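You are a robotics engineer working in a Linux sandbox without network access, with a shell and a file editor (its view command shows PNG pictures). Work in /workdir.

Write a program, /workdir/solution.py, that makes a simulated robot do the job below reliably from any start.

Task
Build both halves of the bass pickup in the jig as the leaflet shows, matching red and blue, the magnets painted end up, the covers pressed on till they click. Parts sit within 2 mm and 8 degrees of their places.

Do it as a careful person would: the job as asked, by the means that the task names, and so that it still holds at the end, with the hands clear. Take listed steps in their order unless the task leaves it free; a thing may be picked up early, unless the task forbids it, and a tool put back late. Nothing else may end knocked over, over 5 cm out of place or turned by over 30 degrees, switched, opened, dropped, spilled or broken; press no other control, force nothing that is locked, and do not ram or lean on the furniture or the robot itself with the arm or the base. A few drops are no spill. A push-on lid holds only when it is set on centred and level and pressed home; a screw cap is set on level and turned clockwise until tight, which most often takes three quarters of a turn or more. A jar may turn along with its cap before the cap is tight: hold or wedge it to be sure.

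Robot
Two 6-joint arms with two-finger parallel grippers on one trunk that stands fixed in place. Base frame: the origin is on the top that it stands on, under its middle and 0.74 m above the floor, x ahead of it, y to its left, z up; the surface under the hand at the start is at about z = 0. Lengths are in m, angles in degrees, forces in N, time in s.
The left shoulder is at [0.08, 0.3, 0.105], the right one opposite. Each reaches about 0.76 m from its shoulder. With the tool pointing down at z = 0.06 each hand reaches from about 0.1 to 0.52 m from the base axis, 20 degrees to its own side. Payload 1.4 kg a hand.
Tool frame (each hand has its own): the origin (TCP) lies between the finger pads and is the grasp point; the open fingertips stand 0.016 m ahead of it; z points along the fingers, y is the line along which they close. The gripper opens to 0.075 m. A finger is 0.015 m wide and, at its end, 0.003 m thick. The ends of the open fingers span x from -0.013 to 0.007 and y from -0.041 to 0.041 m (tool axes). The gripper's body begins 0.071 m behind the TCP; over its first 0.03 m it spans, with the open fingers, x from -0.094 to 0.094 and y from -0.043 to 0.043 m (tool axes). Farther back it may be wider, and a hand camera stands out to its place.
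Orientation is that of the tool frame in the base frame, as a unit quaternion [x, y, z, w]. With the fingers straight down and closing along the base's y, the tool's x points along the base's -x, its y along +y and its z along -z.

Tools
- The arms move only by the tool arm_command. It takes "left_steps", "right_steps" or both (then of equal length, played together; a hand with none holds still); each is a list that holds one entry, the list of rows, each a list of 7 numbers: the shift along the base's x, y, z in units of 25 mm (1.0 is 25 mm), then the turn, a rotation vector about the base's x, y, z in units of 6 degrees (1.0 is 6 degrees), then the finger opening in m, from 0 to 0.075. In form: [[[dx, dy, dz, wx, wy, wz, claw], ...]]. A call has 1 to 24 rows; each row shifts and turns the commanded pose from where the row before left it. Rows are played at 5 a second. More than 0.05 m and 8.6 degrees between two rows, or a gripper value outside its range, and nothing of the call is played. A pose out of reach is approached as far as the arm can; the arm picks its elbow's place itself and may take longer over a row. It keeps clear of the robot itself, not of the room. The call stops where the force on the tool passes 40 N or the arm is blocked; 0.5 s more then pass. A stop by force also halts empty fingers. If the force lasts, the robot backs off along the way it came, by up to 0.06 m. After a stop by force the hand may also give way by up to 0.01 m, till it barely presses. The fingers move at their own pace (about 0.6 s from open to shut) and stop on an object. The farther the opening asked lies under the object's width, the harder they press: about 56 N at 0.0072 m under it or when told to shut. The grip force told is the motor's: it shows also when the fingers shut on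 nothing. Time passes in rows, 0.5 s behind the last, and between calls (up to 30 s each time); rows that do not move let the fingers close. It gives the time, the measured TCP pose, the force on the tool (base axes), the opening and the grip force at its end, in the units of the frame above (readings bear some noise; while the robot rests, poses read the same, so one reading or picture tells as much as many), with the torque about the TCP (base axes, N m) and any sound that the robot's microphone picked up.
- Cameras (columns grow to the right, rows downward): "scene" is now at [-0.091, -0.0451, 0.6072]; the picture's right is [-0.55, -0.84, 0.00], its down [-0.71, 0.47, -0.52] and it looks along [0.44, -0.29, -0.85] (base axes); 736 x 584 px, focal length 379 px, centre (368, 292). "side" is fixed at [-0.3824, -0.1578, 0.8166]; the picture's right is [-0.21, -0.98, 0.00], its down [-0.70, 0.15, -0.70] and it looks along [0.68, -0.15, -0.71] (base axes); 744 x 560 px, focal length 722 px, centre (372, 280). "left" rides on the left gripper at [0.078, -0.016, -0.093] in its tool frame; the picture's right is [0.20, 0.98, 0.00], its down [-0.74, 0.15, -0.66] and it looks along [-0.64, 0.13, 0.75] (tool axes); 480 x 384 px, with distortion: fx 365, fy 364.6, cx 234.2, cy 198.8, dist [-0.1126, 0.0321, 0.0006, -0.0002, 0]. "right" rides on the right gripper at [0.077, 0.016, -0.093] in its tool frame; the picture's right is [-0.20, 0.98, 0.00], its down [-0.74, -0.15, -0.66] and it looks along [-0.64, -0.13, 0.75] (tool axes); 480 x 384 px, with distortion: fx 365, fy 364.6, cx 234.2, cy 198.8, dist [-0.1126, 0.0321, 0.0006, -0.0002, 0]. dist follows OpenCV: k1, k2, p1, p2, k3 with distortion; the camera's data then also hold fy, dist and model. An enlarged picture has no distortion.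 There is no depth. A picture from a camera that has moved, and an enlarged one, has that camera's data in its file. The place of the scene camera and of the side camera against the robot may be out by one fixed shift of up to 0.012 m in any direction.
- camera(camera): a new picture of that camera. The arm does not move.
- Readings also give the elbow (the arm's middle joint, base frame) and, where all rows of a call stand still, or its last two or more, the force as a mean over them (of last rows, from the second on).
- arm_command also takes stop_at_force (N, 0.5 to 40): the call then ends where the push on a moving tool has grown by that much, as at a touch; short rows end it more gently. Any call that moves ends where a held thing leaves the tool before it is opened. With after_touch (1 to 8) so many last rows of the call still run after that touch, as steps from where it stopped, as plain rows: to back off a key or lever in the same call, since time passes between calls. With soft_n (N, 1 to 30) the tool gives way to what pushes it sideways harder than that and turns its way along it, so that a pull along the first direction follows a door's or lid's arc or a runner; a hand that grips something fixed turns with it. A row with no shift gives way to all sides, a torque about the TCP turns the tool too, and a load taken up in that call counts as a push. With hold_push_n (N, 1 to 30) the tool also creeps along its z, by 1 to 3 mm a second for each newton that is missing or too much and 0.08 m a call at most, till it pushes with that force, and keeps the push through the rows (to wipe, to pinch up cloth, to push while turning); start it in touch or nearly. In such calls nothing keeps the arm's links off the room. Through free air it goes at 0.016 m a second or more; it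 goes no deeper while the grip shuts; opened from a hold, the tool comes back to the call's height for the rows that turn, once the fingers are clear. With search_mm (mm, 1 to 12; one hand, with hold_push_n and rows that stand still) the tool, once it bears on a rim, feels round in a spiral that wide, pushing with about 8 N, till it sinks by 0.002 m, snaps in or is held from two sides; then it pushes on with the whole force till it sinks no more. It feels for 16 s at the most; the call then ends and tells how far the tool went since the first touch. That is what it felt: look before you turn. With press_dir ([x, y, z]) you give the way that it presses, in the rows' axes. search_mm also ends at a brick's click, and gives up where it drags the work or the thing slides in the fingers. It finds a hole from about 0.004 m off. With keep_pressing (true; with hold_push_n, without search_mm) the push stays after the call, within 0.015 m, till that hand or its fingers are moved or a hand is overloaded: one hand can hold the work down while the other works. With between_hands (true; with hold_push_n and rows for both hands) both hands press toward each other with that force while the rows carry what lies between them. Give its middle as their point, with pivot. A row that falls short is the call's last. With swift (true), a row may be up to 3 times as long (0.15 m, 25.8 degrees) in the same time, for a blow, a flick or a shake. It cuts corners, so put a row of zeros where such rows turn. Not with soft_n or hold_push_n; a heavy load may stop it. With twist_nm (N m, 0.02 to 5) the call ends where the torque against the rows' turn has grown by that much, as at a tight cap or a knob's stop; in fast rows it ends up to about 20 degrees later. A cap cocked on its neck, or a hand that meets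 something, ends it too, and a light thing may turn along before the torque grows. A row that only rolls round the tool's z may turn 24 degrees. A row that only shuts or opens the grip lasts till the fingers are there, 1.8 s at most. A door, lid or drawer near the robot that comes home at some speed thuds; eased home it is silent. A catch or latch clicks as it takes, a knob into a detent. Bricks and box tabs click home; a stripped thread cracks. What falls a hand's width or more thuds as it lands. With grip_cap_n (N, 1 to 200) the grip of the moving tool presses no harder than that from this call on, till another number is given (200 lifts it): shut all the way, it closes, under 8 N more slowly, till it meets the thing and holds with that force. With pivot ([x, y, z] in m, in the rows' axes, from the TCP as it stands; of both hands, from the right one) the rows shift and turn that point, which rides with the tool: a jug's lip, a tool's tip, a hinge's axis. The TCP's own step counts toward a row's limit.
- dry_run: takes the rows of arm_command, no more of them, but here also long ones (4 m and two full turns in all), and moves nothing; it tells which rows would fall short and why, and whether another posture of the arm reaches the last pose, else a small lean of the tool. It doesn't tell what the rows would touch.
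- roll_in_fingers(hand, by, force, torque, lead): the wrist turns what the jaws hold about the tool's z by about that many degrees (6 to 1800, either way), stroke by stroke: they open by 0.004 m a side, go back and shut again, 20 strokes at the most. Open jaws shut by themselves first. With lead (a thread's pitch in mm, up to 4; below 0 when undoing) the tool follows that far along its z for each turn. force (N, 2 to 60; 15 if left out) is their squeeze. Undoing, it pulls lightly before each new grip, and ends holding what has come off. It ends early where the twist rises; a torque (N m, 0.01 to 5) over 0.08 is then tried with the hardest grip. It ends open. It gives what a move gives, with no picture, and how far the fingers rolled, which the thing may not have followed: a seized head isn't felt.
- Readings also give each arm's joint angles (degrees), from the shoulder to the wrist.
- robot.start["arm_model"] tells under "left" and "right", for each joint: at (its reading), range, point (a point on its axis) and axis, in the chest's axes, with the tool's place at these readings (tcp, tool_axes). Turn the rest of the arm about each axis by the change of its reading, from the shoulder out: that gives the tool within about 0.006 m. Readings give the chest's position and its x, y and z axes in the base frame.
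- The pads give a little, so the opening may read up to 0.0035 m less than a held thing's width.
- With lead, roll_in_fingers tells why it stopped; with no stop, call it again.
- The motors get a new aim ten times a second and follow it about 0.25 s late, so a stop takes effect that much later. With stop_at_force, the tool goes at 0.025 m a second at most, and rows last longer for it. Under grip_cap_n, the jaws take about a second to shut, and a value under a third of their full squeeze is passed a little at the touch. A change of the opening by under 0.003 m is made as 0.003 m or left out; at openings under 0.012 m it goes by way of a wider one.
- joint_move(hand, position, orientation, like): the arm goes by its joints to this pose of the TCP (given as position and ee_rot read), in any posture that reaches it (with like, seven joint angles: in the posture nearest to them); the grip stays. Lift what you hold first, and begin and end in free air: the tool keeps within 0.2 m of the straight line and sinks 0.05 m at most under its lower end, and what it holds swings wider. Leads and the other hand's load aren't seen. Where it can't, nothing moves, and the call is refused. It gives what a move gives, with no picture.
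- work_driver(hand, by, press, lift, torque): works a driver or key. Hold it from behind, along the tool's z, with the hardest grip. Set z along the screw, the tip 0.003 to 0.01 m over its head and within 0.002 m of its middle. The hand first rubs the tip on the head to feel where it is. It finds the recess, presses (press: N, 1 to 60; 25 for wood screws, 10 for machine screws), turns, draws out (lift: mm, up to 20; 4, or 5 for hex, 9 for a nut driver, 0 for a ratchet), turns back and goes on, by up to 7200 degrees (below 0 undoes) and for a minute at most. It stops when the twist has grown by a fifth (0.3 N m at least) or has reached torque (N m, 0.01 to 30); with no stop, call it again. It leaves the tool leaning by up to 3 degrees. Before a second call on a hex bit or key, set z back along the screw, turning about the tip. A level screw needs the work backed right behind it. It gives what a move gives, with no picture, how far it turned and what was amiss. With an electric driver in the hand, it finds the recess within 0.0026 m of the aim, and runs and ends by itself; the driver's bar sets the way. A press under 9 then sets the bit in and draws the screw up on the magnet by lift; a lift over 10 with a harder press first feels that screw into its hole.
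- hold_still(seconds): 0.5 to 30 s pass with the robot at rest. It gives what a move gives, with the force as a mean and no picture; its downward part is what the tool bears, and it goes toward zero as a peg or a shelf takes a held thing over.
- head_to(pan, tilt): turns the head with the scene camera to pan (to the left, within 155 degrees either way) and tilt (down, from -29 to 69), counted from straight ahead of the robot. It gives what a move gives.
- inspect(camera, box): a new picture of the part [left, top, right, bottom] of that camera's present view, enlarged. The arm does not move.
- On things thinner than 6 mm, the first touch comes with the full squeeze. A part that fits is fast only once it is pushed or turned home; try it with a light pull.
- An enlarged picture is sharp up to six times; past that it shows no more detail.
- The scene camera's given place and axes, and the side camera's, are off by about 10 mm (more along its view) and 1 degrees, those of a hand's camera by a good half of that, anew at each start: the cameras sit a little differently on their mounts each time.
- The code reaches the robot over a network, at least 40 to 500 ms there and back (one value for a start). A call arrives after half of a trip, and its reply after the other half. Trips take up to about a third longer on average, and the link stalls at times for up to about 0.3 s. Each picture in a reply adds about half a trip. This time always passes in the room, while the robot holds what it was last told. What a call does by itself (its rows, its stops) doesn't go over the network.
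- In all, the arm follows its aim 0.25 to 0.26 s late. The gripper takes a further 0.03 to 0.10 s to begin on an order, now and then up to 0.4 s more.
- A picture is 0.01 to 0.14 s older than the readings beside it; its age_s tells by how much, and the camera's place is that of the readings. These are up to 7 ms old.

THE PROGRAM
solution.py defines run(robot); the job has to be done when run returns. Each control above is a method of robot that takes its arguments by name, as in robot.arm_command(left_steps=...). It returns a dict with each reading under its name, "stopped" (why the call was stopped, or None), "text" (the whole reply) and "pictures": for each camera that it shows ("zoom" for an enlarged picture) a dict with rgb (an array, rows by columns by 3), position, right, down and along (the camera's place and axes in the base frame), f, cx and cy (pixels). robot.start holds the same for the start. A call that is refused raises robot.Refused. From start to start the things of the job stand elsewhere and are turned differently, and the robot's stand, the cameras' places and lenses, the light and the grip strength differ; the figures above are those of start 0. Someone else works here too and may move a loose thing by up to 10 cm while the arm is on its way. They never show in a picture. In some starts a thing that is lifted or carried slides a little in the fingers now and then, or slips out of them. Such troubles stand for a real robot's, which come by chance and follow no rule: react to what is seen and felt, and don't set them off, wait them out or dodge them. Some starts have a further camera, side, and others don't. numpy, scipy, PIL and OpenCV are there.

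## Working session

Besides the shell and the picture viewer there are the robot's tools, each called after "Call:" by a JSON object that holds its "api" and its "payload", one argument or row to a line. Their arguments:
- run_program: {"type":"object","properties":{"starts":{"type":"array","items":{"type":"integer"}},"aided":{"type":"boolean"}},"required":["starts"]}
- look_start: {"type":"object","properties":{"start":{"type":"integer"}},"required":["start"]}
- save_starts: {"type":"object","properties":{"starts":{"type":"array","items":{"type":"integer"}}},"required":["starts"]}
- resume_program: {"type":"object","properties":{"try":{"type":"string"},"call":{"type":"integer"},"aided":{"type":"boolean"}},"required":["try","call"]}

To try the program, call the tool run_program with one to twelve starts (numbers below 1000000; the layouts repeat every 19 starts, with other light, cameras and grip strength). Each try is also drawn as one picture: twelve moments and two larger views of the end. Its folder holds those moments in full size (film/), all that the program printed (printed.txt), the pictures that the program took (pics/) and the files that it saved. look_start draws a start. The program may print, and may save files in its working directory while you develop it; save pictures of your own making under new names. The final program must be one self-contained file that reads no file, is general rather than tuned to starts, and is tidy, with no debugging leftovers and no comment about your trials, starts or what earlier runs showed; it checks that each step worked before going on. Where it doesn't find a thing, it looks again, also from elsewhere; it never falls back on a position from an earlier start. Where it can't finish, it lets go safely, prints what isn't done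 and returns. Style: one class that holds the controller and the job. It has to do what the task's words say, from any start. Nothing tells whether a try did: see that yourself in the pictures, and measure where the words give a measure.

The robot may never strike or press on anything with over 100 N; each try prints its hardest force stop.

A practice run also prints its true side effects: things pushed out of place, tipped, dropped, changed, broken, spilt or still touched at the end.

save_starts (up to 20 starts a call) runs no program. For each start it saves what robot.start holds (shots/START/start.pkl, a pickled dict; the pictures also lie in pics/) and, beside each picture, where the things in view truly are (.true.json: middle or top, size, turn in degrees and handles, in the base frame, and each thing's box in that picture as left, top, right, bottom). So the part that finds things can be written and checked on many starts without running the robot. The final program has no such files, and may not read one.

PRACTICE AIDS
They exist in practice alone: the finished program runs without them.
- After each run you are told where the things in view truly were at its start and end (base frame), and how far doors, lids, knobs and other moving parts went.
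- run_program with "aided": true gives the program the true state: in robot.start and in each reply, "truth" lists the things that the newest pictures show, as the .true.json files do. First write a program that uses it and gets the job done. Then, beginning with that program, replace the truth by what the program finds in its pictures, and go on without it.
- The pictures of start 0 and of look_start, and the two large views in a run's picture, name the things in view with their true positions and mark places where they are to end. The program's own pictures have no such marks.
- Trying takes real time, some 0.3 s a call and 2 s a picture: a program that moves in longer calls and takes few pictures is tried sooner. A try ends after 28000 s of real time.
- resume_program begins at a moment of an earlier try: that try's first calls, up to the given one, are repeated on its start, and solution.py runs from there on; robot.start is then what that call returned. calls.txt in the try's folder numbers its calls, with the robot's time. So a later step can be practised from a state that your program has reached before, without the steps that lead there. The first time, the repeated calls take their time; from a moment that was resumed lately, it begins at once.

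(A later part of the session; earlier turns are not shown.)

```bash
cd /workdir && cat src/o_plan.py src/p_job.py src/z_run.py
```

```text
    # ------------------------------------------------------------ planning

    def tall_obstacles(self, arm):
        """The robot's other parts, the leaflet and the wall behind it, each with a margin."""
        other = self.arms[arm is self.arms[0]]
        bodies = [grown(body, 4) for body in self.trunk] + [grown(planes(balls_at(other, PARKED, 75)[:, :3]), 45)]
        if self.leaflet is not None:
            bodies += [planes(apply(self.leaflet, LEAFLET_ZONE)),
                       planes(apply(self.leaflet @ pose(y=700), box(2000, 500, -500, 1500)))]
        return bodies

    def obstacles(self, arm, without=None):
        return (self.tall_obstacles(arm) + bracket_bodies(self.jig)
                + [body_of(thing) for thing in self.fixed_things() + self.loose if thing is not without])

    def room_at(self, arm, tool, gap, obstacles, lift=CARRY_HEIGHT):
        """The clearance on the way down to a tool pose; none at all if the arm can't go that way."""
        low = posture_for(arm, tool)
        path = None if low is None else rising_path(arm, low, lift)
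        if path is None:
            return -np.inf
        balls = np.vstack([balls_at(arm, path[i], gap) for i in (0, 1, -1)])
        under_camera = apply(tool @ arm.mount, (0, 0, -9))[2] - 22
        in_joints = min(np.abs(arm.limits.T + arm.offset - low).min(), low[2] - 20 * DEG) / DEG / 2
        return min(clearance(balls, obstacles), under_camera, in_joints)

    def approach(self, seat, hold, obstacles):
        """The pose in which a part that is held so goes best into its seat, or None."""
        turns = (0, 180, 20, -20, 160, -160) if seat.kind == "magnet" else (0, 180)
        options = []
        for turn in turns:
            goal = seat_pose(seat, self.jig) @ pose(rz=turn * DEG)
            room = self.room_at(self.builder, goal @ inv(hold), 45, obstacles, ENTRY_DEPTHS[seat.kind] + 25)
            options.append((min(room, 12) - (turn % 180 > 0), goal))
        room, goal = max(options, key=lambda option: option[0])
        return goal if room > 3 else None

    def plans(self, thing, seat, arms):
        """The ways to take a thing, the best first. A direct one lets it go into the seat as it is held."""
        obstacles = {arm.name: self.obstacles(arm, thing) for arm in arms}
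        tall, queue = self.tall_obstacles(self.builder), []
        for grasp in grasps(thing):
            for arm in arms:
                direct = grasp.use == "insert" and arm is self.builder and seat is not None
                cost = grasp.cost + RELAY_COST * (not direct) + 50 * (arm is not self.builder)
                heapq.heappush(queue, (cost, len(queue), False, SimpleNamespace(**vars(grasp), arm=arm, direct=direct)))
        while queue:
            cost, order, checked, plan = heapq.heappop(queue)
            if checked:
                yield plan
                continue
            tool = thing.pose @ plan.tool
            room = self.room_at(plan.arm, tool, plan.opening, obstacles[plan.arm.name])
            if room > -SQUEEZE:
                if plan.direct and self.approach(seat, plan.hold, tall) is None:
                    plan.direct, cost = False, cost + RELAY_COST
                cost += 80 * sum(apart(tool, failed) < 45 for failed in self.shunned)
                heapq.heappush(queue, (cost + 100 / np.clip(room, 1, 15) + 100 * max(0, 1 - room), order, True, plan))

    def free_spots(self, arm, seat):
        """Poses in which the arm can set its load down so that the builder can take it well, the nearest first."""
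        load, ease, obstacles = arm.load, eased(arm.hold), self.obstacles(arm)
        table = planes(np.vstack([self.tabletop, (0, 0), *(other.points[0, :2] for other in self.arms)]))
        places = np.mgrid[0:600:20, -700:700:20, 5:6].reshape(3, -1).T
        room = np.min([outside(body, places) for body in obstacles], axis=0) - SIZES[load.kind][0]
        reach = norm(places[:, :2] - self.builder.points[0, :2], axis=1)
        cost = (norm(places - self.tool(arm)[:3, 3], axis=1) / 10 + np.abs(reach - 300) / 5 - np.minimum(room, 45)
                + 3 * np.maximum(outside(table, places[:, :2]) + 25, 0))
        usable = (room > 15) & (reach > 170) & (reach < 430) & (outside(table, places[:, :2]) < 0)
        for x, y, _ in places[usable][np.argsort(cost[usable])][:60]:
            bearing = np.arctan2(y - arm.points[0, 1], x - arm.points[0, 0])
            for turn in np.radians([0, 30, -30, 60, -60, 90, -90]):
                goal = pose(x, y, rz=bearing + turn - heading(inv(arm.hold) @ DOWN))
                if self.room_for_load(arm, goal @ ease) > 5:
                    plan = next(self.plans(make_thing(load.kind, load.colour, goal), seat, [self.builder]), None)
                    if plan and (plan.direct or plan.use == "stand up" or seat is None):
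                        yield goal @ ease

    def room_for_load(self, arm, goal):
        """The clearance of the hand and its load when that is set down in this pose."""
        obstacles = self.obstacles(arm)
        return min(self.room_at(arm, goal @ inv(arm.hold), arm.gap + 16, obstacles),
                   clearance(carried(part_balls(arm.load.kind), raised(goal, 4)), obstacles) - 3)

    def routes(self, arm, goal):
        """Paths to a posture that keep clear of everything known, the shortest first."""
        start, obstacles = arm.angles, self.obstacles(arm)

        def room(angles):
            balls = balls_at(arm, angles, max(arm.gap, arm.opening))
            if arm.load is not None:
                balls = np.vstack([balls, carried(part_balls(arm.load.kind), tool_pose(arm, angles) @ arm.hold)])
            return clearance(balls, obstacles)

        def swung(posture, like):
            return np.r_[like[0], posture[1:5], like[5]]

        shapes = [posture_for(arm, pose(*arm.points[0, :2] + (radius, 0), height, ry=(90 - height) / 250) @ DOWN)
                  for radius, height in ((320, 90), (230, 90), (300, 150), (160, 130))]
        shapes = [shape for shape in shapes if shape is not None] + [PARKED]
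        middle = (start + goal) / 2
        detours = [[]] + [[swung(shape, like)] for shape in shapes[:-1] for like in (middle, goal, start)]
        detours += [[swung(shape, start * roll), swung(shape, goal * roll)]
                    for shape in shapes for roll in (np.ones(6), np.arange(6) < 5)]
        least = min(room(start), room(goal))
        for needed in (min(8, least - 1), min(0, least - 3)):
            for stops in detours:
                path = [step for a, b in zip([start, *stops], [*stops, goal]) for step in level_path(arm, a, b)]
                if all(room(angles) > needed for angles in path):
                    yield path

    def first_refused(self, arm, postures):
        """The index of the first of these postures that the robot would not reach, or None."""
        steps = [[row for row, _ in self.rows(arm, [angles - arm.offset for angles in postures], split=False)]]
        short = re.search(r"fall short: row (\d+)", self.robot.dry_run(**{arm.name + "_steps": steps})["text"])
        return int(short[1]) - 1 if short else None

    def travel(self, arm, tool, height=0.0, leeway=1.0):
        """Takes the tool to that height over a pose to which it can go down. Returns whether there was a way."""
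        low = posture_for(arm, tool)
        up = None if low is None else rising_path(arm, low, height)
        for path in islice(self.routes(arm, up[-1]), 8) if up else ():
            samples = [path[i] for i in np.linspace(0, len(path) - 1, 13, endpoint=False).astype(int)]
            refused = self.first_refused(arm, samples + up[::-2] + postures_round(low, leeway))
            if refused is None:
                self.move(arm, path)
                return True
            if refused >= len(samples) - 1:
                break
        return False

    def park(self, arm):
        if not is_parked(arm):
            path = None if self.jig is None else next(self.routes(arm, PARKED), None)
            self.move(arm, path or level_path(arm, arm.angles, PARKED))

    def engage(self, arm):
        """Gets an arm ready to work, with the other one out of its way."""
        self.park(self.arms[arm is self.arms[0]])
        if arm.sightings is None:
            self.calibrate(arm)

    # ------------------------------------------------------------ handling parts

    def hover(self, thing, seat):
        """Brings an open hand over a thing, and returns the plan for taking it."""
        for leeway in (1.0, 0.4):
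            refused = []
            for plan in self.plans(thing, seat, self.arms):
                if not any(other.arm is plan.arm and apart(other.tool, plan.tool) < 3 for other in refused):
                    self.engage(plan.arm)
                    plan.arm.opening, plan.leeway = float(plan.opening), leeway
                    if self.travel(plan.arm, thing.pose @ plan.tool, CARRY_HEIGHT, leeway):
                        return plan
                    refused.append(plan)
        self.give_up_on(thing, "is out of the hands' reach")

    def aim(self, thing, seat):
        """Hovers over a thing till the plan for it still holds after a look from near, and returns that plan."""
        for needed in np.linspace(0.5, -SQUEEZE, 5):
            plan, kind = self.hover(thing, seat), thing.kind
            arm, planned = plan.arm, thing.pose @ plan.tool
            self.note(self.look(arm), self.fingers(arm))
            self.relocate(arm, thing, 5)
            tool = thing.pose @ plan.tool
            if (thing.kind == kind and apart(planned, tool) < 50
                    and self.room_at(arm, tool, plan.opening, self.obstacles(arm, thing), 40) > needed
                    and self.first_refused(arm, postures_round(posture_for(arm, tool), plan.leeway)) is None):
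                return plan
        raise Setback(f"there is no sure way to take the {thing.kind}")

    def pick(self, thing, seat):
        """Takes a loose thing and lifts it."""
        plan = self.aim(thing, seat)
        arm, planned = plan.arm, thing.pose @ plan.tool
        self.shunned.append(planned)
        self.settle(arm, withdrawn(planned, 15), 3)
        self.relocate(arm, thing, 2)
        if apart(planned, thing.pose @ plan.tool) > 40:
            raise Setback(f"the {thing.kind} lies otherwise than it seemed")
        self.settle(arm, thing.pose @ plan.tool)
        if thing.kind == "fallen magnet":       # so low that the fingertips have to feel for what it lies on
            self.set_fingers(arm, plan.width + 8)
            self.touch_down(arm, 2)
            thing.pose[2, 3] = (self.tool(arm) @ plan.hold)[2, 3] + TIP_HEIGHTS[thing.kind]
        self.set_fingers(arm, 0, grip_cap_n=GRIP)
        if not -4 < arm.gap - plan.width < 1.5:
            raise Setback(f"the fingers missed the {thing.kind}")
        self.forget(thing)
        self.shunned.pop()
        miss = coordinates(inv(self.tool(arm)) @ thing.pose @ inv(plan.hold))
        arm.load, arm.hold = thing, pose(*miss * (1, 0, 1, 0, 1, 0)) @ plan.hold      # the pads centre and square it
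        if plan.use == "stand up":
            thing.kind, arm.hold = "magnet", arm.hold @ FALLEN
        self.rise(arm, CARRY_HEIGHT)
        return plan

    def let_go(self, arm):
        arm.load = None
        self.set_fingers(arm, min(arm.gap + 12, 75))
        self.rise(arm, max(30, 80 - self.tool(arm)[2, 3]))

    def put_down(self, arm, seat):
        """Sets the load down where it can be taken well."""
        self.measure_hold(arm)
        for goal in islice(self.free_spots(arm, seat), 20):
            if not self.travel(arm, goal @ inv(arm.hold), CARRY_HEIGHT):
                continue
            self.measure_hold(arm)
            self.note(self.look(arm), self.fingers(arm) + [grown(body_of(arm.load), 3)])
            if self.room_for_load(arm, goal) > 2:
                self.settle(arm, raised(goal, 5) @ inv(arm.hold), 1.5)
                self.touch_down(arm)
                arm.load.pose = levelled(self.tool(arm) @ arm.hold, 0)
                self.loose.append(arm.load)
                self.let_go(arm)
                return
        raise Setback(f"there is no room to set the {arm.load.kind} down")

    def fetch(self, seat):
        """Gets a part for the seat into the builder's hand, held so that it can go in."""
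        def bother(thing):
            return norm(thing.pose[:2, 3] - seat_pose(seat, self.jig)[:2, 3]) + 2000 * max(0, 1.45 - thing.trust)

        for _ in range(6):
            if not self.stock(sort_of(seat)):
                self.search(sort_of(seat))
            thing = min(self.stock(sort_of(seat)), key=bother)
            riders = [other for other in self.loose
                      if "magnet" in other.kind and thing.kind in FLOORS and rests_on(other.pose[:3, 3], thing)]
            plan = self.pick(riders[0], None) if riders else self.pick(thing, seat)
            if plan.direct:
                return
            self.put_down(plan.arm, None if riders else seat)
        raise Setback(f"the {seat.kind} could not be taken in a way that fits the jig")

    def insert(self, seat):
        """Guides the builder's load into its seat, measuring both in the same pictures, and lets go of it."""
        arm, load, depth = self.builder, self.builder.load, ENTRY_DEPTHS[seat.kind]
        goal, jig = self.approach(seat, arm.hold, self.tall_obstacles(arm)), self.jig
        if goal is None or not self.travel(arm, goal @ inv(arm.hold), max(depth + 22, CARRY_HEIGHT - goal[2, 3])):
            raise Setback(f"the {seat.kind} can't be brought to the jig as it is held")
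        seat.visited = True

        def miss():
            load.pose = self.tool(arm) @ arm.hold
            return coordinates(inv(goal) @ load.pose)

        def measure(thorough=False):
            nonlocal goal, jig
            view = self.look(arm, apply(jig, (*NESTS[seat.half], 28)), 130 if thorough else 110)
            if (thorough or seat.kind != "magnet") and not self.measure_hold(arm, None if thorough else view):
                raise Setback(f"the {seat.kind} is not to be made out in the fingers")
            miss()
            jig = self.measure_jig(arm, view, jig, load, thorough)
            if seat.kind == "magnet":
                self.measure_seated(view, jig, seat.base, self.fingers(arm) + [body_of(load)])
            goal = turned_like(seat.kind, seat_pose(seat, jig), load.pose)
            return miss()

        for side in SIDE_STEPS:
            measure(thorough=True)
            for _ in range(3):
                self.straight(arm, raised(goal, depth + 3.5) @ inv(arm.hold), 0.3)
                if abs(miss()[2] - depth - 3.5) < 2 and np.abs(miss()[3:]).max() < 1.2 * DEG:
                    break
            for _ in range(2):
                measure()
                if not self.trim(arm, arm.hold, raised(goal, depth) @ pose(*side), (np.inf, 0.35, 0.35, 0.35)):
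                    break
            self.nudge(arm, self.tool(arm) @ arm.hold, raised(goal, depth - 3.5), (0, np.inf, np.inf, np.inf),
                       speed=0.06, free=False)
            if miss()[2] < depth - 1 or norm(miss()[:2] - side) < 1.2:
                self.straight(arm, raised(goal, 3 if seat.kind == "magnet" else -3) @ inv(arm.hold), 0.15, free=False)
            left = measure()
            if left[2] < SEATED[seat.kind] and norm(left[:2]) < 2.5 and norm(left[3:5]) < 4 * DEG:
                self.let_go(arm)
                return
            if seat.kind == "magnet":       # it stands on the coil, which tells its distance from the camera
                load.pose[:3, 3] = at_height((self.tool(arm) @ arm.mount)[:3, 3], load.pose[:3, 3], goal[2, 3] + depth)
                arm.hold = inv(self.tool(arm)) @ load.pose
            self.rise(arm, depth + 8 - miss()[2])
        raise Setback(f"the {seat.kind} would not go in")

    def revisit(self, seat):
        """Brings the builder's empty hand back over a seat."""
        arm = self.builder
        self.engage(arm)
        arm.opening = 42.0
        for tilt in (0, 10, 18):
            hold = inv(pose(z=20, ry=-tilt * DEG) @ pose(z=FINGERTIP) @ DOWN)
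            goal = self.approach(seat, hold, self.tall_obstacles(arm))
            if goal is not None and self.travel(arm, goal @ inv(hold), 25):
                return
        raise Setback("the hand can't be brought over the jig")

    def seated_part(self, seat):
        """The part that the hand's camera shows in the seat, or None. One that lies askew counts as loose."""
        arm, part = self.builder, make_thing(seat.kind, seat.colour, seat_pose(seat, np.eye(4)))
        for thing in self.stock(sort_of(seat)):
            offset = (thing.pose - self.jig @ part.pose)[:3, 3]
            if seat.kind == "magnet" and offset[2] > 8 and norm(offset[:2]) < 22:       # it may hide the hole
                return None
            if norm(offset[:2]) < SIZES[seat.kind][1]:
                self.forget(thing)
        if seat.kind == "cover" and self.clicks > seat.clicks:
            return part
        view = self.look(arm, apply(self.jig, (*NESTS[seat.half], 28)), 120)
        jig = self.measure_jig(arm, view, self.jig, make_thing(seat.kind, None, self.jig @ part.pose), True)
        if seat.kind == "magnet":
            self.measure_seated(view, jig, seat.base, self.fingers(arm) + [body_of(part, jig)])
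            mouth = raised(seat_pose(seat, jig), SIZES["coil"][2])
            return part if hole_is_empty(view, mouth, self.fingers(arm)) is False else None
        level = self.measure_seated(view, jig, part, self.fingers(arm))
        blockers = self.fingers(arm) + bracket_bodies(jig) + [body_of(other, jig) for other in self.built]
        free = fit_thing(view, make_thing(seat.kind, seat.colour, level.pose), (2, 3, 3, 2), 1.5, blockers)
        proud = apply(inv(level.pose), corners_of(make_thing(seat.kind, None, free.pose)))[::2, 2].max()
        if free.share > max(0.6, level.share + 0.08) and free.merit > 1.2 * level.merit and proud > SEATED[seat.kind] + 0.6:
            self.loose.append(make_thing(seat.kind, seat.colour, free.pose))
            return None
        return part if level.share > 0.55 or (free.share > 0.65 and apart(level.pose, free.pose) < 8) else None

    def press(self, seat, place):
        """Presses with both fingertips on a cover, at that place along it, until it clicks or the force is high."""
        arm, hold = self.builder, inv(pose(place + 1, 0, SIZES["cover"][2] + FINGERTIP) @ DOWN)
        goal = turned_like("cover", seat_pose(seat, self.jig), self.tool(arm) @ hold)
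        arm.opening = 16.0
        self.settle(arm, raised(goal, 14) @ inv(hold), 2)
        view = self.look(arm, goal[:3, 3], 110)
        jig = self.measure_jig(arm, view, self.jig, make_thing("cover", None, raised(goal, 1)), True)
        goal = turned_like("cover", seat_pose(seat, jig), goal)
        self.settle(arm, raised(goal, 6) @ inv(hold))
        self.nudge(arm, self.tool(arm), goal @ inv(hold), 0.5, speed=0.08, free=False)
        rest, lead = arm.command, -jacobian(arm, links(arm, arm.angles), apply(goal, (place, 0, 0)))[2] / STIFFNESS
        for push in range(4, 45, 4):
            self.play(arm, [rest + lead * force for force in (push - 2, push, push, push)])
            if self.clicks > seat.clicks or arm.force[2] > 33:
                break
        self.play(arm, [rest + lead * force for force in np.linspace(push, 0, 6)])
        self.rise(arm, 30)

    def recover(self):
        """Brings the arms back to a known state, empty or with the load lifted."""
        for arm in self.arms:
            if is_parked(arm):
                continue
            self.regain(arm)
            if arm.opening == 0 and (arm.load is None or arm.gap < 3):
                arm.load, self.outdated = None, self.outdated or arm.load is not None
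                self.set_fingers(arm, min(arm.gap + 12, 75))
            if self.tool(arm)[2, 3] < 75:
                self.rise(arm, 85 - self.tool(arm)[2, 3])

    def persist(self, step, *arguments, attempts=10):
        """Does a step, and begins it anew after each setback."""
        for attempt in range(attempts):
            try:
                if attempt:
                    self.recover()
                return step(*arguments)
            except (Setback, self.robot.Refused) as setback:
                print(f"Setback: {setback}")
        raise Failure("there were too many setbacks")

    # ------------------------------------------------------------ the job

    def prepare(self):
        self.search()
        self.builder = min(self.arms, key=lambda arm: norm(arm.points[0, :2] - self.jig[:2, 3]))
        self.calibrate(self.builder)
        if not self.builder.sightings:
            raise Setback("the hand's camera does not show the jig")

    def unload(self, seat=None):
        for arm in self.arms:
            if arm.load is not None:
                self.put_down(arm, seat if seat and sort_of(arm.load) == sort_of(seat) else None)

    def fill(self, seat):
        """Puts a part into the seat, going on from wherever a setback has left that, and returns the part."""
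        self.unload(seat)
        sort, part = sort_of(seat), None
        if self.outdated:
            self.search(sort)
            self.outdated, self.dropped = False, sort
        if seat.visited or (seat.kind == "magnet" and self.dropped == sort and self.lacks(sort)):
            self.revisit(seat)
            part, seat.visited = self.seated_part(seat), False
        if part is None:
            self.fetch(seat)
            self.insert(seat)
            part = self.seated_part(seat)
        if part is not None and seat.kind == "cover":
            for place in (0, 8, -8):
                if self.clicks == seat.clicks:
                    self.press(seat, place)
            if self.clicks == seat.clicks:
                seat.visited = False
                self.loose.append(make_thing("cover", None, raised(self.jig @ part.pose, 1)))
                raise Setback("the cover did not click")
        if part is None:
            self.outdated = self.lacks(sort)
            raise Setback(f"the {seat.kind} is not in its place")
        return part

    def install(self, kind, colour, half, base, offset):
        """Puts one part into its seat, at that offset from the base part or the jig."""
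        seat = SimpleNamespace(kind=kind, colour=colour, half=half, base=base, offset=offset,
                               visited=False, clicks=self.clicks)
        self.built.append(self.persist(self.fill, seat))
        return self.built[-1]

    def build(self):
        """The leaflet's steps, in its order."""
        self.persist(self.prepare)
        plates = {half: self.install("plate", None, half, None, pose(*NESTS[half], JIG_TOP)) for half in NESTS}
        coils = {half: self.install("coil", half, half, plates[half], pose(z=PLATE_FLOOR)) for half in NESTS}
        for half in NESTS:
            for x in HOLES:
                self.install("magnet", half, half, coils[half], pose(x))
        for half in NESTS:
            self.install("cover", None, half, coils[half], pose(z=SIZES["plate"][2] - PLATE_FLOOR))

    def stand_down(self):
        """Sets down what is still held, and takes the hands clear."""
        self.unload()
        for arm in self.arms:
            self.park(arm)

    def run(self):
        try:
            self.build()
        except Failure as failure:
            built = [part.kind for part in self.built]
            missing = [f"{count - built.count(kind)} {kind}(s)" for kind, count in PART_COUNTS.items()
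                       if built.count(kind) < count]
            print(f"Not done, because {failure}. Still to go in: {', '.join(missing)}.")
            with suppress(Setback, self.robot.Refused):
                self.recover()
        try:
            self.persist(self.stand_down, attempts=3)
        except Failure:
            print("The hands could not be taken clear.")


def run(robot):
    PickupBuilder(robot).run()
```

Call:
{"api": "run_program", "payload": {
  "starts": [928,930,938,940,941,942,943,944,945,946],
  "aided": true
}}

```text
start 928: the program ran to its end; ended at 251 s after 135 calls; force stops 0; side effects: pu base blue is still touched; picture: runs/028_start928/film.png
truly, at the start (base frame, m): base plate middle [0.316, 0.138, 0.004], turned -165.0 degrees; red coil middle [0.25, -0.301, 0.007], turned -31.0 degrees; red magnet middle [0.173, 0.021, 0.009], turned -121.0 degrees; red magnet middle [0.154, -0.042, 0.015], turned -49.0 degrees; red magnet middle [0.258, -0.05, 0.009], turned 27.0 degrees; red magnet middle [0.364, -0.08, 0.009], turned 93.0 degrees; base plate middle [0.735, -0.313, 0.004], turned -12.0 degrees; blue coil middle [0.517, -0.258, 0.007], turned 54.0 degrees; blue magnet middle [0.301, -0.215, 0.009], turned -149.0 degrees; blue magnet middle [0.568, -0.213, 0.009], turned -178.0 degrees; blue magnet middle [0.489, -0.406, 0.015], turned -37.0 degrees; blue magnet middle [0.662, -0.219, 0.009], turned 58.0 degrees; pickup cover middle [0.426, -0.034, 0.006], turned 5.0 degrees; pickup cover middle [0.338, -0.367, 0.006], turned -97.0 degrees; magnet holder middle [0.476, -0.396, 0.006], turned -37.0 degrees; magnet holder middle [0.165, -0.055, 0.006], turned -49.0 degrees
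truly, at the end (base frame, m): base plate middle [0.324, -0.131, 0.022], turned 135.0 degrees; red coil middle [0.25, -0.301, 0.007], turned -31.0 degrees; red magnet middle [0.173, 0.021, 0.009], turned -121.0 degrees; red magnet middle [0.154, -0.042, 0.015], turned -49.0 degrees; red magnet middle [0.258, -0.05, 0.009], turned 27.0 degrees; red magnet middle [0.364, -0.08, 0.009], turned 93.0 degrees; base plate middle [0.684, -0.302, 0.059], turned -12.0 degrees; blue coil middle [0.517, -0.258, 0.007], turned 54.0 degrees; blue magnet middle [0.301, -0.215, 0.009], turned -149.0 degrees; blue magnet middle [0.568, -0.213, 0.009], turned -178.0 degrees; blue magnet middle [0.489, -0.406, 0.015], turned -37.0 degrees; blue magnet middle [0.662, -0.219, 0.009], turned 58.0 degrees; pickup cover middle [0.426, -0.034, 0.006], turned 5.0 degrees; pickup cover middle [0.338, -0.367, 0.006], turned -97.0 degrees; magnet holder middle [0.476, -0.396, 0.006], turned -37.0 degrees; pickup leaflet middle [0.601, 0.018, 0.133], turned -46.0 degrees

start 930: the program ran to its end; ended at 2531 s after 1818 calls; force stops 0; side effects: none; picture: runs/028_start930/film.png
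truly, at the start (base frame, m): base plate middle [0.194, -0.205, 0.004], turned 112.0 degrees; red coil middle [0.346, -0.264, 0.007], turned 152.0 degrees; red magnet middle [0.103, 0.007, 0.009], turned -139.0 degrees; red magnet middle [0.194, 0.013, 0.015], turned -33.0 degrees; red magnet middle [0.222, -0.006, 0.015], turned -33.0 degrees; red magnet middle [0.272, -0.072, 0.009], turned -106.0 degrees; base plate middle [0.523, -0.166, 0.004], turned 31.0 degrees; blue coil middle [0.616, -0.261, 0.007], turned -57.0 degrees; blue magnet middle [0.446, -0.226, 0.009], turned -162.0 degrees; blue magnet middle [0.446, -0.404, 0.015], turned -23.0 degrees; blue magnet middle [0.72, -0.285, 0.009], turned -98.0 degrees; blue magnet middle [0.601, -0.306, 0.009], turned -24.0 degrees; pickup cover middle [0.455, -0.104, 0.006], turned 113.0 degrees; pickup cover middle [0.357, -0.013, 0.006], turned -16.0 degrees; magnet holder middle [0.462, -0.411, 0.006], turned -23.0 degrees; magnet holder middle [0.208, 0.004, 0.006], turned -33.0 degrees
truly, at the end (base frame, m): base plate middle [0.324, -0.131, 0.022], turned -45.0 degrees; red coil middle [0.323, -0.132, 0.028], turned 134.0 degrees; red magnet middle [0.336, -0.144, 0.03], turned 176.0 degrees; red magnet middle [0.327, -0.135, 0.03], turned -72.0 degrees; red magnet middle [0.319, -0.127, 0.03], turned -94.0 degrees; red magnet middle [0.311, -0.119, 0.03], turned -151.0 degrees; base plate middle [0.392, -0.199, 0.022], turned -45.0 degrees; blue coil middle [0.392, -0.198, 0.028], turned 135.0 degrees; blue magnet middle [0.388, -0.181, 0.039], turned -79.0 degrees; blue magnet middle [0.352, -0.319, 0.009], turned -110.0 degrees; blue magnet middle [0.396, -0.202, 0.03], turned -63.0 degrees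; pickup cover middle [0.455, -0.104, 0.006], turned 113.0 degrees; pickup cover middle [0.357, -0.013, 0.006], turned -16.0 degrees; magnet holder middle [0.462, -0.411, 0.006], turned -23.0 degrees

start 938: the program ran to its end; ended at 2183 s after 1699 calls; force stops 0; side effects: none; picture: runs/028_start938/film.png
truly, at the start (base frame, m): base plate middle [0.235, 0.176, 0.004], turned -132.0 degrees; red coil middle [0.379, -0.005, 0.007], turned 15.0 degrees; red magnet middle [0.094, 0.094, 0.009], turned -2.0 degrees; red magnet middle [0.146, -0.028, 0.015], turned -32.0 degrees; red magnet middle [0.175, -0.046, 0.015], turned -32.0 degrees; red magnet middle [0.417, -0.061, 0.009], turned -169.0 degrees; base plate middle [0.478, -0.095, 0.004], turned -19.0 degrees; blue coil middle [0.248, -0.26, 0.007], turned -140.0 degrees; blue magnet middle [0.384, -0.273, 0.009], turned 31.0 degrees; blue magnet middle [0.434, -0.354, 0.015], turned -57.0 degrees; blue magnet middle [0.627, -0.335, 0.009], turned 15.0 degrees; blue magnet middle [0.61, -0.402, 0.009], turned -133.0 degrees; pickup cover middle [0.22, -0.189, 0.006], turned -122.0 degrees; pickup cover middle [0.562, -0.19, 0.006], turned 169.0 degrees; magnet holder middle [0.443, -0.368, 0.006], turned -57.0 degrees; pickup leaflet middle [0.559, 0.079, 0.133], turned -49.0 degrees
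truly, at the end (base frame, m): base plate middle [0.392, -0.199, 0.022], turned 135.0 degrees; red coil middle [0.324, -0.131, 0.028], turned 135.0 degrees; red magnet middle [0.336, -0.143, 0.03], turned -50.0 degrees; red magnet middle [0.328, -0.131, 0.039], turned 166.0 degrees; red magnet middle [0.319, -0.126, 0.03], turned -90.0 degrees; red magnet middle [0.311, -0.119, 0.03], turned -30.0 degrees; base plate middle [0.324, -0.131, 0.022], turned -45.0 degrees; blue coil middle [0.392, -0.198, 0.028], turned 135.0 degrees; blue magnet middle [0.38, -0.186, 0.03], turned 166.0 degrees; blue magnet middle [0.388, -0.194, 0.03], turned 79.0 degrees; blue magnet middle [0.396, -0.202, 0.03], turned -30.0 degrees; pickup cover middle [0.278, 0.005, 0.006], turned -124.0 degrees; pickup cover middle [0.562, -0.19, 0.006], turned 169.0 degrees; magnet holder middle [0.443, -0.368, 0.006], turned -57.0 degrees

start 940: the program ran to its end; ended at 1233 s after 755 calls; force stops 0; side effects: none; picture: runs/028_start940/film.png
truly, at the start (base frame, m): base plate middle [0.343, 0.091, 0.004], turned 150.0 degrees; red coil middle [0.474, 0.229, 0.007], turned 39.0 degrees; red magnet middle [0.499, 0.319, 0.009], turned -69.0 degrees; red magnet middle [0.566, 0.345, 0.009], turned 80.0 degrees; red magnet middle [0.429, 0.373, 0.015], turned -136.0 degrees; red magnet middle [0.257, 0.387, 0.009], turned -151.0 degrees; base plate middle [0.236, 0.059, 0.004], turned -127.0 degrees; blue coil middle [0.437, 0.138, 0.007], turned -160.0 degrees; blue magnet middle [0.23, 0.239, 0.009], turned -154.0 degrees; blue magnet middle [0.239, 0.053, 0.012], turned 98.0 degrees; blue magnet middle [0.108, 0.188, 0.015], turned -119.0 degrees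; blue magnet middle [0.05, 0.085, 0.009], turned 170.0 degrees; pickup cover middle [0.293, 0.486, 0.006], turned -147.0 degrees; pickup cover middle [0.263, -0.013, 0.006], turned -175.0 degrees; magnet holder middle [0.441, 0.385, 0.006], turned -136.0 degrees; pickup leaflet middle [0.554, 0.029, 0.133], turned -132.0 degrees
truly, at the end (base frame, m): base plate middle [0.363, 0.241, 0.022], turned -135.0 degrees; red coil middle [0.364, 0.241, 0.028], turned 45.0 degrees; red magnet middle [0.376, 0.254, 0.03], turned -32.0 degrees; red magnet middle [0.36, 0.237, 0.03], turned 117.0 degrees; red magnet middle [0.352, 0.229, 0.03], turned 31.0 degrees; red magnet middle [0.367, 0.245, 0.03], turned -105.0 degrees; base plate middle [0.295, 0.174, 0.022], turned 45.0 degrees; blue coil middle [0.295, 0.174, 0.028], turned -135.0 degrees; blue magnet middle [0.307, 0.186, 0.03], turned 67.0 degrees; blue magnet middle [0.291, 0.17, 0.03], turned 147.0 degrees; blue magnet middle [0.299, 0.178, 0.03], turned 111.0 degrees; blue magnet middle [0.283, 0.162, 0.03], turned 31.0 degrees; pickup cover middle [0.363, 0.241, 0.032], turned -133.0 degrees; pickup cover middle [0.295, 0.174, 0.032], turned -135.0 degrees; magnet holder middle [0.117, 0.202, 0.006], turned -119.0 degrees; magnet holder middle [0.44, 0.385, 0.006], turned -136.0 degrees

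start 941: the program ran to its end; ended at 762 s after 480 calls; force stops 0; side effects: none; picture: runs/028_start941/film.png
truly, at the start (base frame, m): base plate middle [0.409, -0.072, 0.004], turned 33.0 degrees; red coil middle [0.348, -0.016, 0.007], turned -122.0 degrees; red magnet middle [0.075, -0.079, 0.009], turned 3.0 degrees; red magnet middle [0.317, 0.083, 0.009], turned -72.0 degrees; red magnet middle [0.212, -0.035, 0.015], turned -13.0 degrees; red magnet middle [0.425, -0.004, 0.009], turned 105.0 degrees; base plate middle [0.518, -0.311, 0.004], turned -54.0 degrees; blue coil middle [0.497, -0.179, 0.007], turned 20.0 degrees; blue magnet middle [0.417, -0.284, 0.009], turned 49.0 degrees; blue magnet middle [0.517, -0.3, 0.012], turned 9.0 degrees; blue magnet middle [0.525, -0.221, 0.009], turned -66.0 degrees; pickup cover middle [0.229, -0.165, 0.006], turned 71.0 degrees; pickup cover middle [0.465, -0.13, 0.006], turned 44.0 degrees; magnet holder middle [0.479, -0.349, 0.006], turned -45.0 degrees; pickup leaflet middle [0.58, 0.015, 0.133], turned -45.0 degrees; magnet holder middle [0.195, -0.031, 0.006], turned -13.0 degrees
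truly, at the end (base frame, m): base plate middle [0.323, -0.132, 0.022], turned -45.0 degrees; red coil middle [0.323, -0.132, 0.028], turned 135.0 degrees; red magnet middle [0.326, -0.136, 0.03], turned -45.0 degrees; red magnet middle [0.318, -0.128, 0.03], turned 60.0 degrees; red magnet middle [0.311, -0.119, 0.03], turned -59.0 degrees; red magnet middle [0.346, -0.086, 0.009], turned 64.0 degrees; base plate middle [0.391, -0.199, 0.022], turned -45.0 degrees; blue coil middle [0.391, -0.199, 0.028], turned -45.0 degrees; blue magnet middle [0.417, -0.284, 0.009], turned 49.0 degrees; blue magnet middle [0.363, -0.339, 0.009], turned -107.0 degrees; blue magnet middle [0.525, -0.221, 0.009], turned -66.0 degrees; pickup cover middle [0.229, -0.165, 0.006], turned 71.0 degrees; pickup cover middle [0.465, -0.13, 0.006], turned 44.0 degrees; magnet holder middle [0.479, -0.349, 0.006], turned -45.0 degrees; magnet holder middle [0.195, -0.031, 0.006], turned -13.0 degrees

start 942: the program ran to its end; ended at 1223 s after 782 calls; force stops 0; side effects: none; picture: runs/028_start942/film.png
truly, at the start (base frame, m): base plate middle [0.189, 0.101, 0.004], turned -71.0 degrees; red coil middle [0.161, -0.294, 0.007], turned -119.0 degrees; red magnet middle [0.234, 0.026, 0.009], turned -69.0 degrees; red magnet middle [0.206, 0.018, 0.009], turned -145.0 degrees; red magnet middle [0.228, -0.038, 0.009], turned 117.0 degrees; red magnet middle [0.425, -0.012, 0.009], turned -143.0 degrees; base plate middle [0.456, -0.138, 0.004], turned -46.0 degrees; blue coil middle [0.469, -0.045, 0.007], turned -54.0 degrees; blue magnet middle [0.497, -0.088, 0.009], turned 128.0 degrees; blue magnet middle [0.475, -0.277, 0.009], turned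 27.0 degrees; blue magnet middle [0.533, -0.332, 0.009], turned -79.0 degrees; blue magnet middle [0.61, -0.343, 0.009], turned 103.0 degrees; pickup cover middle [0.288, -0.01, 0.006], turned -42.0 degrees; pickup cover middle [0.385, -0.059, 0.006], turned 93.0 degrees; magnet holder middle [0.479, -0.349, 0.006], turned -45.0 degrees; magnet holder middle [0.175, -0.045, 0.006], turned -45.0 degrees
truly, at the end (base frame, m): base plate middle [0.323, -0.131, 0.022], turned 135.0 degrees; red coil middle [0.323, -0.132, 0.028], turned 136.0 degrees; red magnet middle [0.327, -0.135, 0.03], turned -151.0 degrees; red magnet middle [0.336, -0.144, 0.03], turned 172.0 degrees; red magnet middle [0.311, -0.119, 0.03], turned 72.0 degrees; red magnet middle [0.319, -0.128, 0.03], turned -3.0 degrees; base plate middle [0.392, -0.199, 0.022], turned -45.0 degrees; blue coil middle [0.391, -0.199, 0.028], turned 136.0 degrees; blue magnet middle [0.387, -0.195, 0.03], turned 87.0 degrees; blue magnet middle [0.378, -0.187, 0.03], turned -17.0 degrees; blue magnet middle [0.395, -0.203, 0.03], turned 57.0 degrees; blue magnet middle [0.403, -0.211, 0.03], turned 30.0 degrees; pickup cover middle [0.392, -0.199, 0.032], turned 135.0 degrees; pickup cover middle [0.323, -0.131, 0.032], turned -44.0 degrees; magnet holder middle [0.479, -0.349, 0.006], turned -45.0 degrees

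start 943: the program ran to its end; ended at 1390 s after 819 calls; force stops 0; side effects: none; picture: runs/028_start943/film.png
truly, at the start (base frame, m): base plate middle [0.532, 0.334, 0.004], turned 148.0 degrees; red coil middle [0.55, 0.195, 0.007], turned -25.0 degrees; red magnet middle [0.491, 0.45, 0.009], turned 128.0 degrees; red magnet middle [0.338, 0.39, 0.015], turned -133.0 degrees; red magnet middle [0.417, 0.275, 0.009], turned 45.0 degrees; red magnet middle [0.477, 0.185, 0.009], turned 147.0 degrees; base plate middle [0.063, 0.125, 0.004], turned -98.0 degrees; blue coil middle [0.039, -0.132, 0.007], turned 106.0 degrees; blue magnet middle [0.342, 0.058, 0.009], turned 131.0 degrees; blue magnet middle [0.201, 0.012, 0.015], turned -170.0 degrees; blue magnet middle [0.085, -0.022, 0.009], turned 150.0 degrees; blue magnet middle [0.096, 0.041, 0.009], turned -81.0 degrees; pickup cover middle [0.394, 0.014, 0.006], turned 134.0 degrees; pickup cover middle [0.295, -0.038, 0.006], turned 128.0 degrees; magnet holder middle [0.326, 0.378, 0.006], turned -133.0 degrees; magnet holder middle [0.185, 0.009, 0.006], turned -170.0 degrees
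truly, at the end (base frame, m): base plate middle [0.363, 0.171, 0.022], turned -135.0 degrees; red coil middle [0.364, 0.171, 0.028], turned 45.0 degrees; red magnet middle [0.351, 0.159, 0.03], turned 31.0 degrees; red magnet middle [0.359, 0.167, 0.03], turned 90.0 degrees; red magnet middle [0.376, 0.183, 0.03], turned -91.0 degrees; red magnet middle [0.368, 0.175, 0.03], turned -148.0 degrees; base plate middle [0.296, 0.104, 0.022], turned 45.0 degrees; blue coil middle [0.296, 0.104, 0.028], turned -135.0 degrees; blue magnet middle [0.308, 0.116, 0.03], turned -180.0 degrees; blue magnet middle [0.3, 0.108, 0.03], turned -121.0 degrees; blue magnet middle [0.284, 0.092, 0.03], turned 90.0 degrees; blue magnet middle [0.292, 0.1, 0.03], turned -32.0 degrees; pickup cover middle [0.363, 0.171, 0.032], turned -135.0 degrees; pickup cover middle [0.296, 0.104, 0.032], turned -135.0 degrees; magnet holder middle [0.326, 0.378, 0.006], turned -133.0 degrees

start 944: the program ran to its end; ended at 2051 s after 1475 calls; force stops 0; side effects: none; picture: runs/028_start944/film.png
truly, at the start (base frame, m): base plate middle [0.257, 0.151, 0.004], turned 158.0 degrees; red coil middle [0.012, -0.119, 0.007], turned 172.0 degrees; red magnet middle [0.18, 0.238, 0.009], turned -37.0 degrees; red magnet middle [0.134, -0.093, 0.009], turned 60.0 degrees; red magnet middle [0.101, -0.107, 0.009], turned -130.0 degrees; base plate middle [0.606, -0.301, 0.004], turned 59.0 degrees; blue coil middle [0.422, -0.052, 0.007], turned -57.0 degrees; blue magnet middle [0.232, -0.217, 0.009], turned 4.0 degrees; blue magnet middle [0.352, -0.284, 0.015], turned -31.0 degrees; blue magnet middle [0.485, -0.228, 0.009], turned -129.0 degrees; blue magnet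 middle [0.483, -0.347, 0.009], turned -36.0 degrees; pickup cover middle [0.345, -0.018, 0.006], turned -115.0 degrees; pickup cover middle [0.44, -0.154, 0.006], turned 150.0 degrees; magnet holder middle [0.367, -0.292, 0.006], turned -31.0 degrees; pickup leaflet middle [0.568, 0.018, 0.133], turned -46.0 degrees; magnet holder middle [0.104, 0.026, 0.006], turned -45.0 degrees
truly, at the end (base frame, m): base plate middle [0.253, -0.06, 0.022], turned -45.0 degrees; red coil middle [0.253, -0.06, 0.028], turned -45.0 degrees; red magnet middle [0.257, -0.064, 0.03], turned -11.0 degrees; red magnet middle [0.265, -0.072, 0.03], turned -91.0 degrees; red magnet middle [0.236, -0.044, 0.039], turned -46.0 degrees; red magnet middle [0.249, -0.056, 0.03], turned 180.0 degrees; base plate middle [0.32, -0.129, 0.022], turned -45.0 degrees; blue coil middle [0.32, -0.129, 0.028], turned 135.0 degrees; blue magnet middle [0.308, -0.116, 0.03], turned -17.0 degrees; blue magnet middle [0.316, -0.125, 0.03], turned -82.0 degrees; blue magnet middle [0.324, -0.133, 0.03], turned 0.0 degrees; blue magnet middle [0.332, -0.141, 0.03], turned 100.0 degrees; pickup cover middle [0.191, 0.079, 0.006], turned -111.0 degrees; pickup cover middle [0.44, -0.154, 0.006], turned 150.0 degrees; magnet holder middle [0.367, -0.292, 0.006], turned -31.0 degrees

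start 945: the program ran to its end; ended at 1879 s after 1308 calls; force stops 1, the hardest at 40 N; side effects: none; picture: runs/028_start945/film.png
truly, at the start (base frame, m): base plate middle [0.071, 0.087, 0.004], turned 125.0 degrees; red coil middle [0.068, -0.157, 0.007], turned 140.0 degrees; red magnet middle [0.132, -0.05, 0.009], turned -40.0 degrees; red magnet middle [0.211, -0.05, 0.009], turned -115.0 degrees; red magnet middle [0.109, -0.098, 0.015], turned -51.0 degrees; red magnet middle [0.161, -0.011, 0.009], turned 11.0 degrees; base plate middle [0.182, -0.223, 0.004], turned 121.0 degrees; blue coil middle [0.4, -0.318, 0.007], turned 48.0 degrees; blue magnet middle [0.339, -0.085, 0.009], turned -123.0 degrees; blue magnet middle [0.295, -0.398, 0.015], turned -66.0 degrees; blue magnet middle [0.309, -0.429, 0.015], turned -66.0 degrees; blue magnet middle [0.451, -0.289, 0.009], turned 76.0 degrees; pickup cover middle [0.264, 0.05, 0.006], turned -151.0 degrees; pickup cover middle [0.394, -0.128, 0.006], turned -120.0 degrees; magnet holder middle [0.302, -0.413, 0.006], turned -66.0 degrees; pickup leaflet middle [0.531, 0.012, 0.133], turned -48.0 degrees
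truly, at the end (base frame, m): base plate middle [0.321, -0.199, 0.022], turned -45.0 degrees; red coil middle [0.253, -0.132, 0.028], turned -45.0 degrees; red magnet middle [0.266, -0.145, 0.03], turned -59.0 degrees; red magnet middle [0.241, -0.12, 0.03], turned -149.0 degrees; red magnet middle [0.249, -0.128, 0.03], turned -99.0 degrees; red magnet middle [0.257, -0.136, 0.03], turned -30.0 degrees; base plate middle [0.253, -0.132, 0.022], turned -45.0 degrees; blue coil middle [0.32, -0.199, 0.028], turned -45.0 degrees; blue magnet middle [0.308, -0.187, 0.03], turned 91.0 degrees; blue magnet middle [0.325, -0.204, 0.03], turned -118.0 degrees; blue magnet middle [0.333, -0.212, 0.03], turned -150.0 degrees; blue magnet middle [0.317, -0.196, 0.03], turned 29.0 degrees; pickup cover middle [0.321, -0.199, 0.032], turned 135.0 degrees; pickup cover middle [0.253, -0.132, 0.032], turned 135.0 degrees; magnet holder middle [0.303, -0.414, 0.006], turned -66.0 degrees; magnet holder middle [0.099, -0.085, 0.006], turned -51.0 degrees

start 946: the program ran to its end; ended at 2326 s after 1379 calls; force stops 0; side effects: none; picture: runs/028_start946/film.png
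truly, at the start (base frame, m): base plate middle [0.43, -0.002, 0.004], turned 179.0 degrees; red coil middle [0.116, 0.055, 0.007], turned -173.0 degrees; red magnet middle [0.339, 0.431, 0.009], turned 79.0 degrees; red magnet middle [0.315, 0.345, 0.009], turned 68.0 degrees; red magnet middle [0.171, 0.275, 0.009], turned 54.0 degrees; red magnet middle [0.422, 0.094, 0.009], turned -175.0 degrees; base plate middle [0.366, -0.229, 0.004], turned -54.0 degrees; blue coil middle [0.116, -0.13, 0.007], turned 60.0 degrees; blue magnet middle [0.358, 0.029, 0.009], turned 124.0 degrees; blue magnet middle [0.164, -0.09, 0.009], turned -49.0 degrees; blue magnet middle [0.249, -0.177, 0.015], turned -95.0 degrees; blue magnet middle [0.175, -0.126, 0.009], turned 157.0 degrees; pickup cover middle [0.33, 0.231, 0.006], turned -65.0 degrees; pickup cover middle [0.424, -0.081, 0.006], turned 135.0 degrees; magnet holder middle [0.242, 0.295, 0.006], turned -90.0 degrees; magnet holder middle [0.25, -0.16, 0.006], turned -95.0 degrees
truly, at the end (base frame, m): base plate middle [0.286, 0.128, 0.022], turned 90.0 degrees; red magnet middle [0.287, 0.123, 0.03], turned -11.0 degrees; red magnet middle [0.287, 0.112, 0.03], turned 12.0 degrees; red magnet middle [0.287, 0.135, 0.03], turned -40.0 degrees; red magnet middle [0.287, 0.146, 0.03], turned -77.0 degrees; base plate middle [0.286, 0.032, 0.022], turned -90.0 degrees; blue coil middle [0.287, 0.033, 0.028], turned 90.0 degrees; blue magnet middle [0.286, 0.05, 0.03], turned -134.0 degrees; blue magnet middle [0.287, 0.038, 0.03], turned -135.0 degrees; blue magnet middle [0.287, 0.015, 0.03], turned -5.0 degrees; blue magnet middle [0.286, 0.027, 0.03], turned 72.0 degrees; pickup cover middle [0.286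, 0.032, 0.041], turned -89.0 degrees; pickup cover middle [0.286, 0.128, 0.032], turned 90.0 degrees; magnet holder middle [0.242, 0.295, 0.006], turned -90.0 degrees; magnet holder middle [0.25, -0.16, 0.006], turned -95.0 degrees
```

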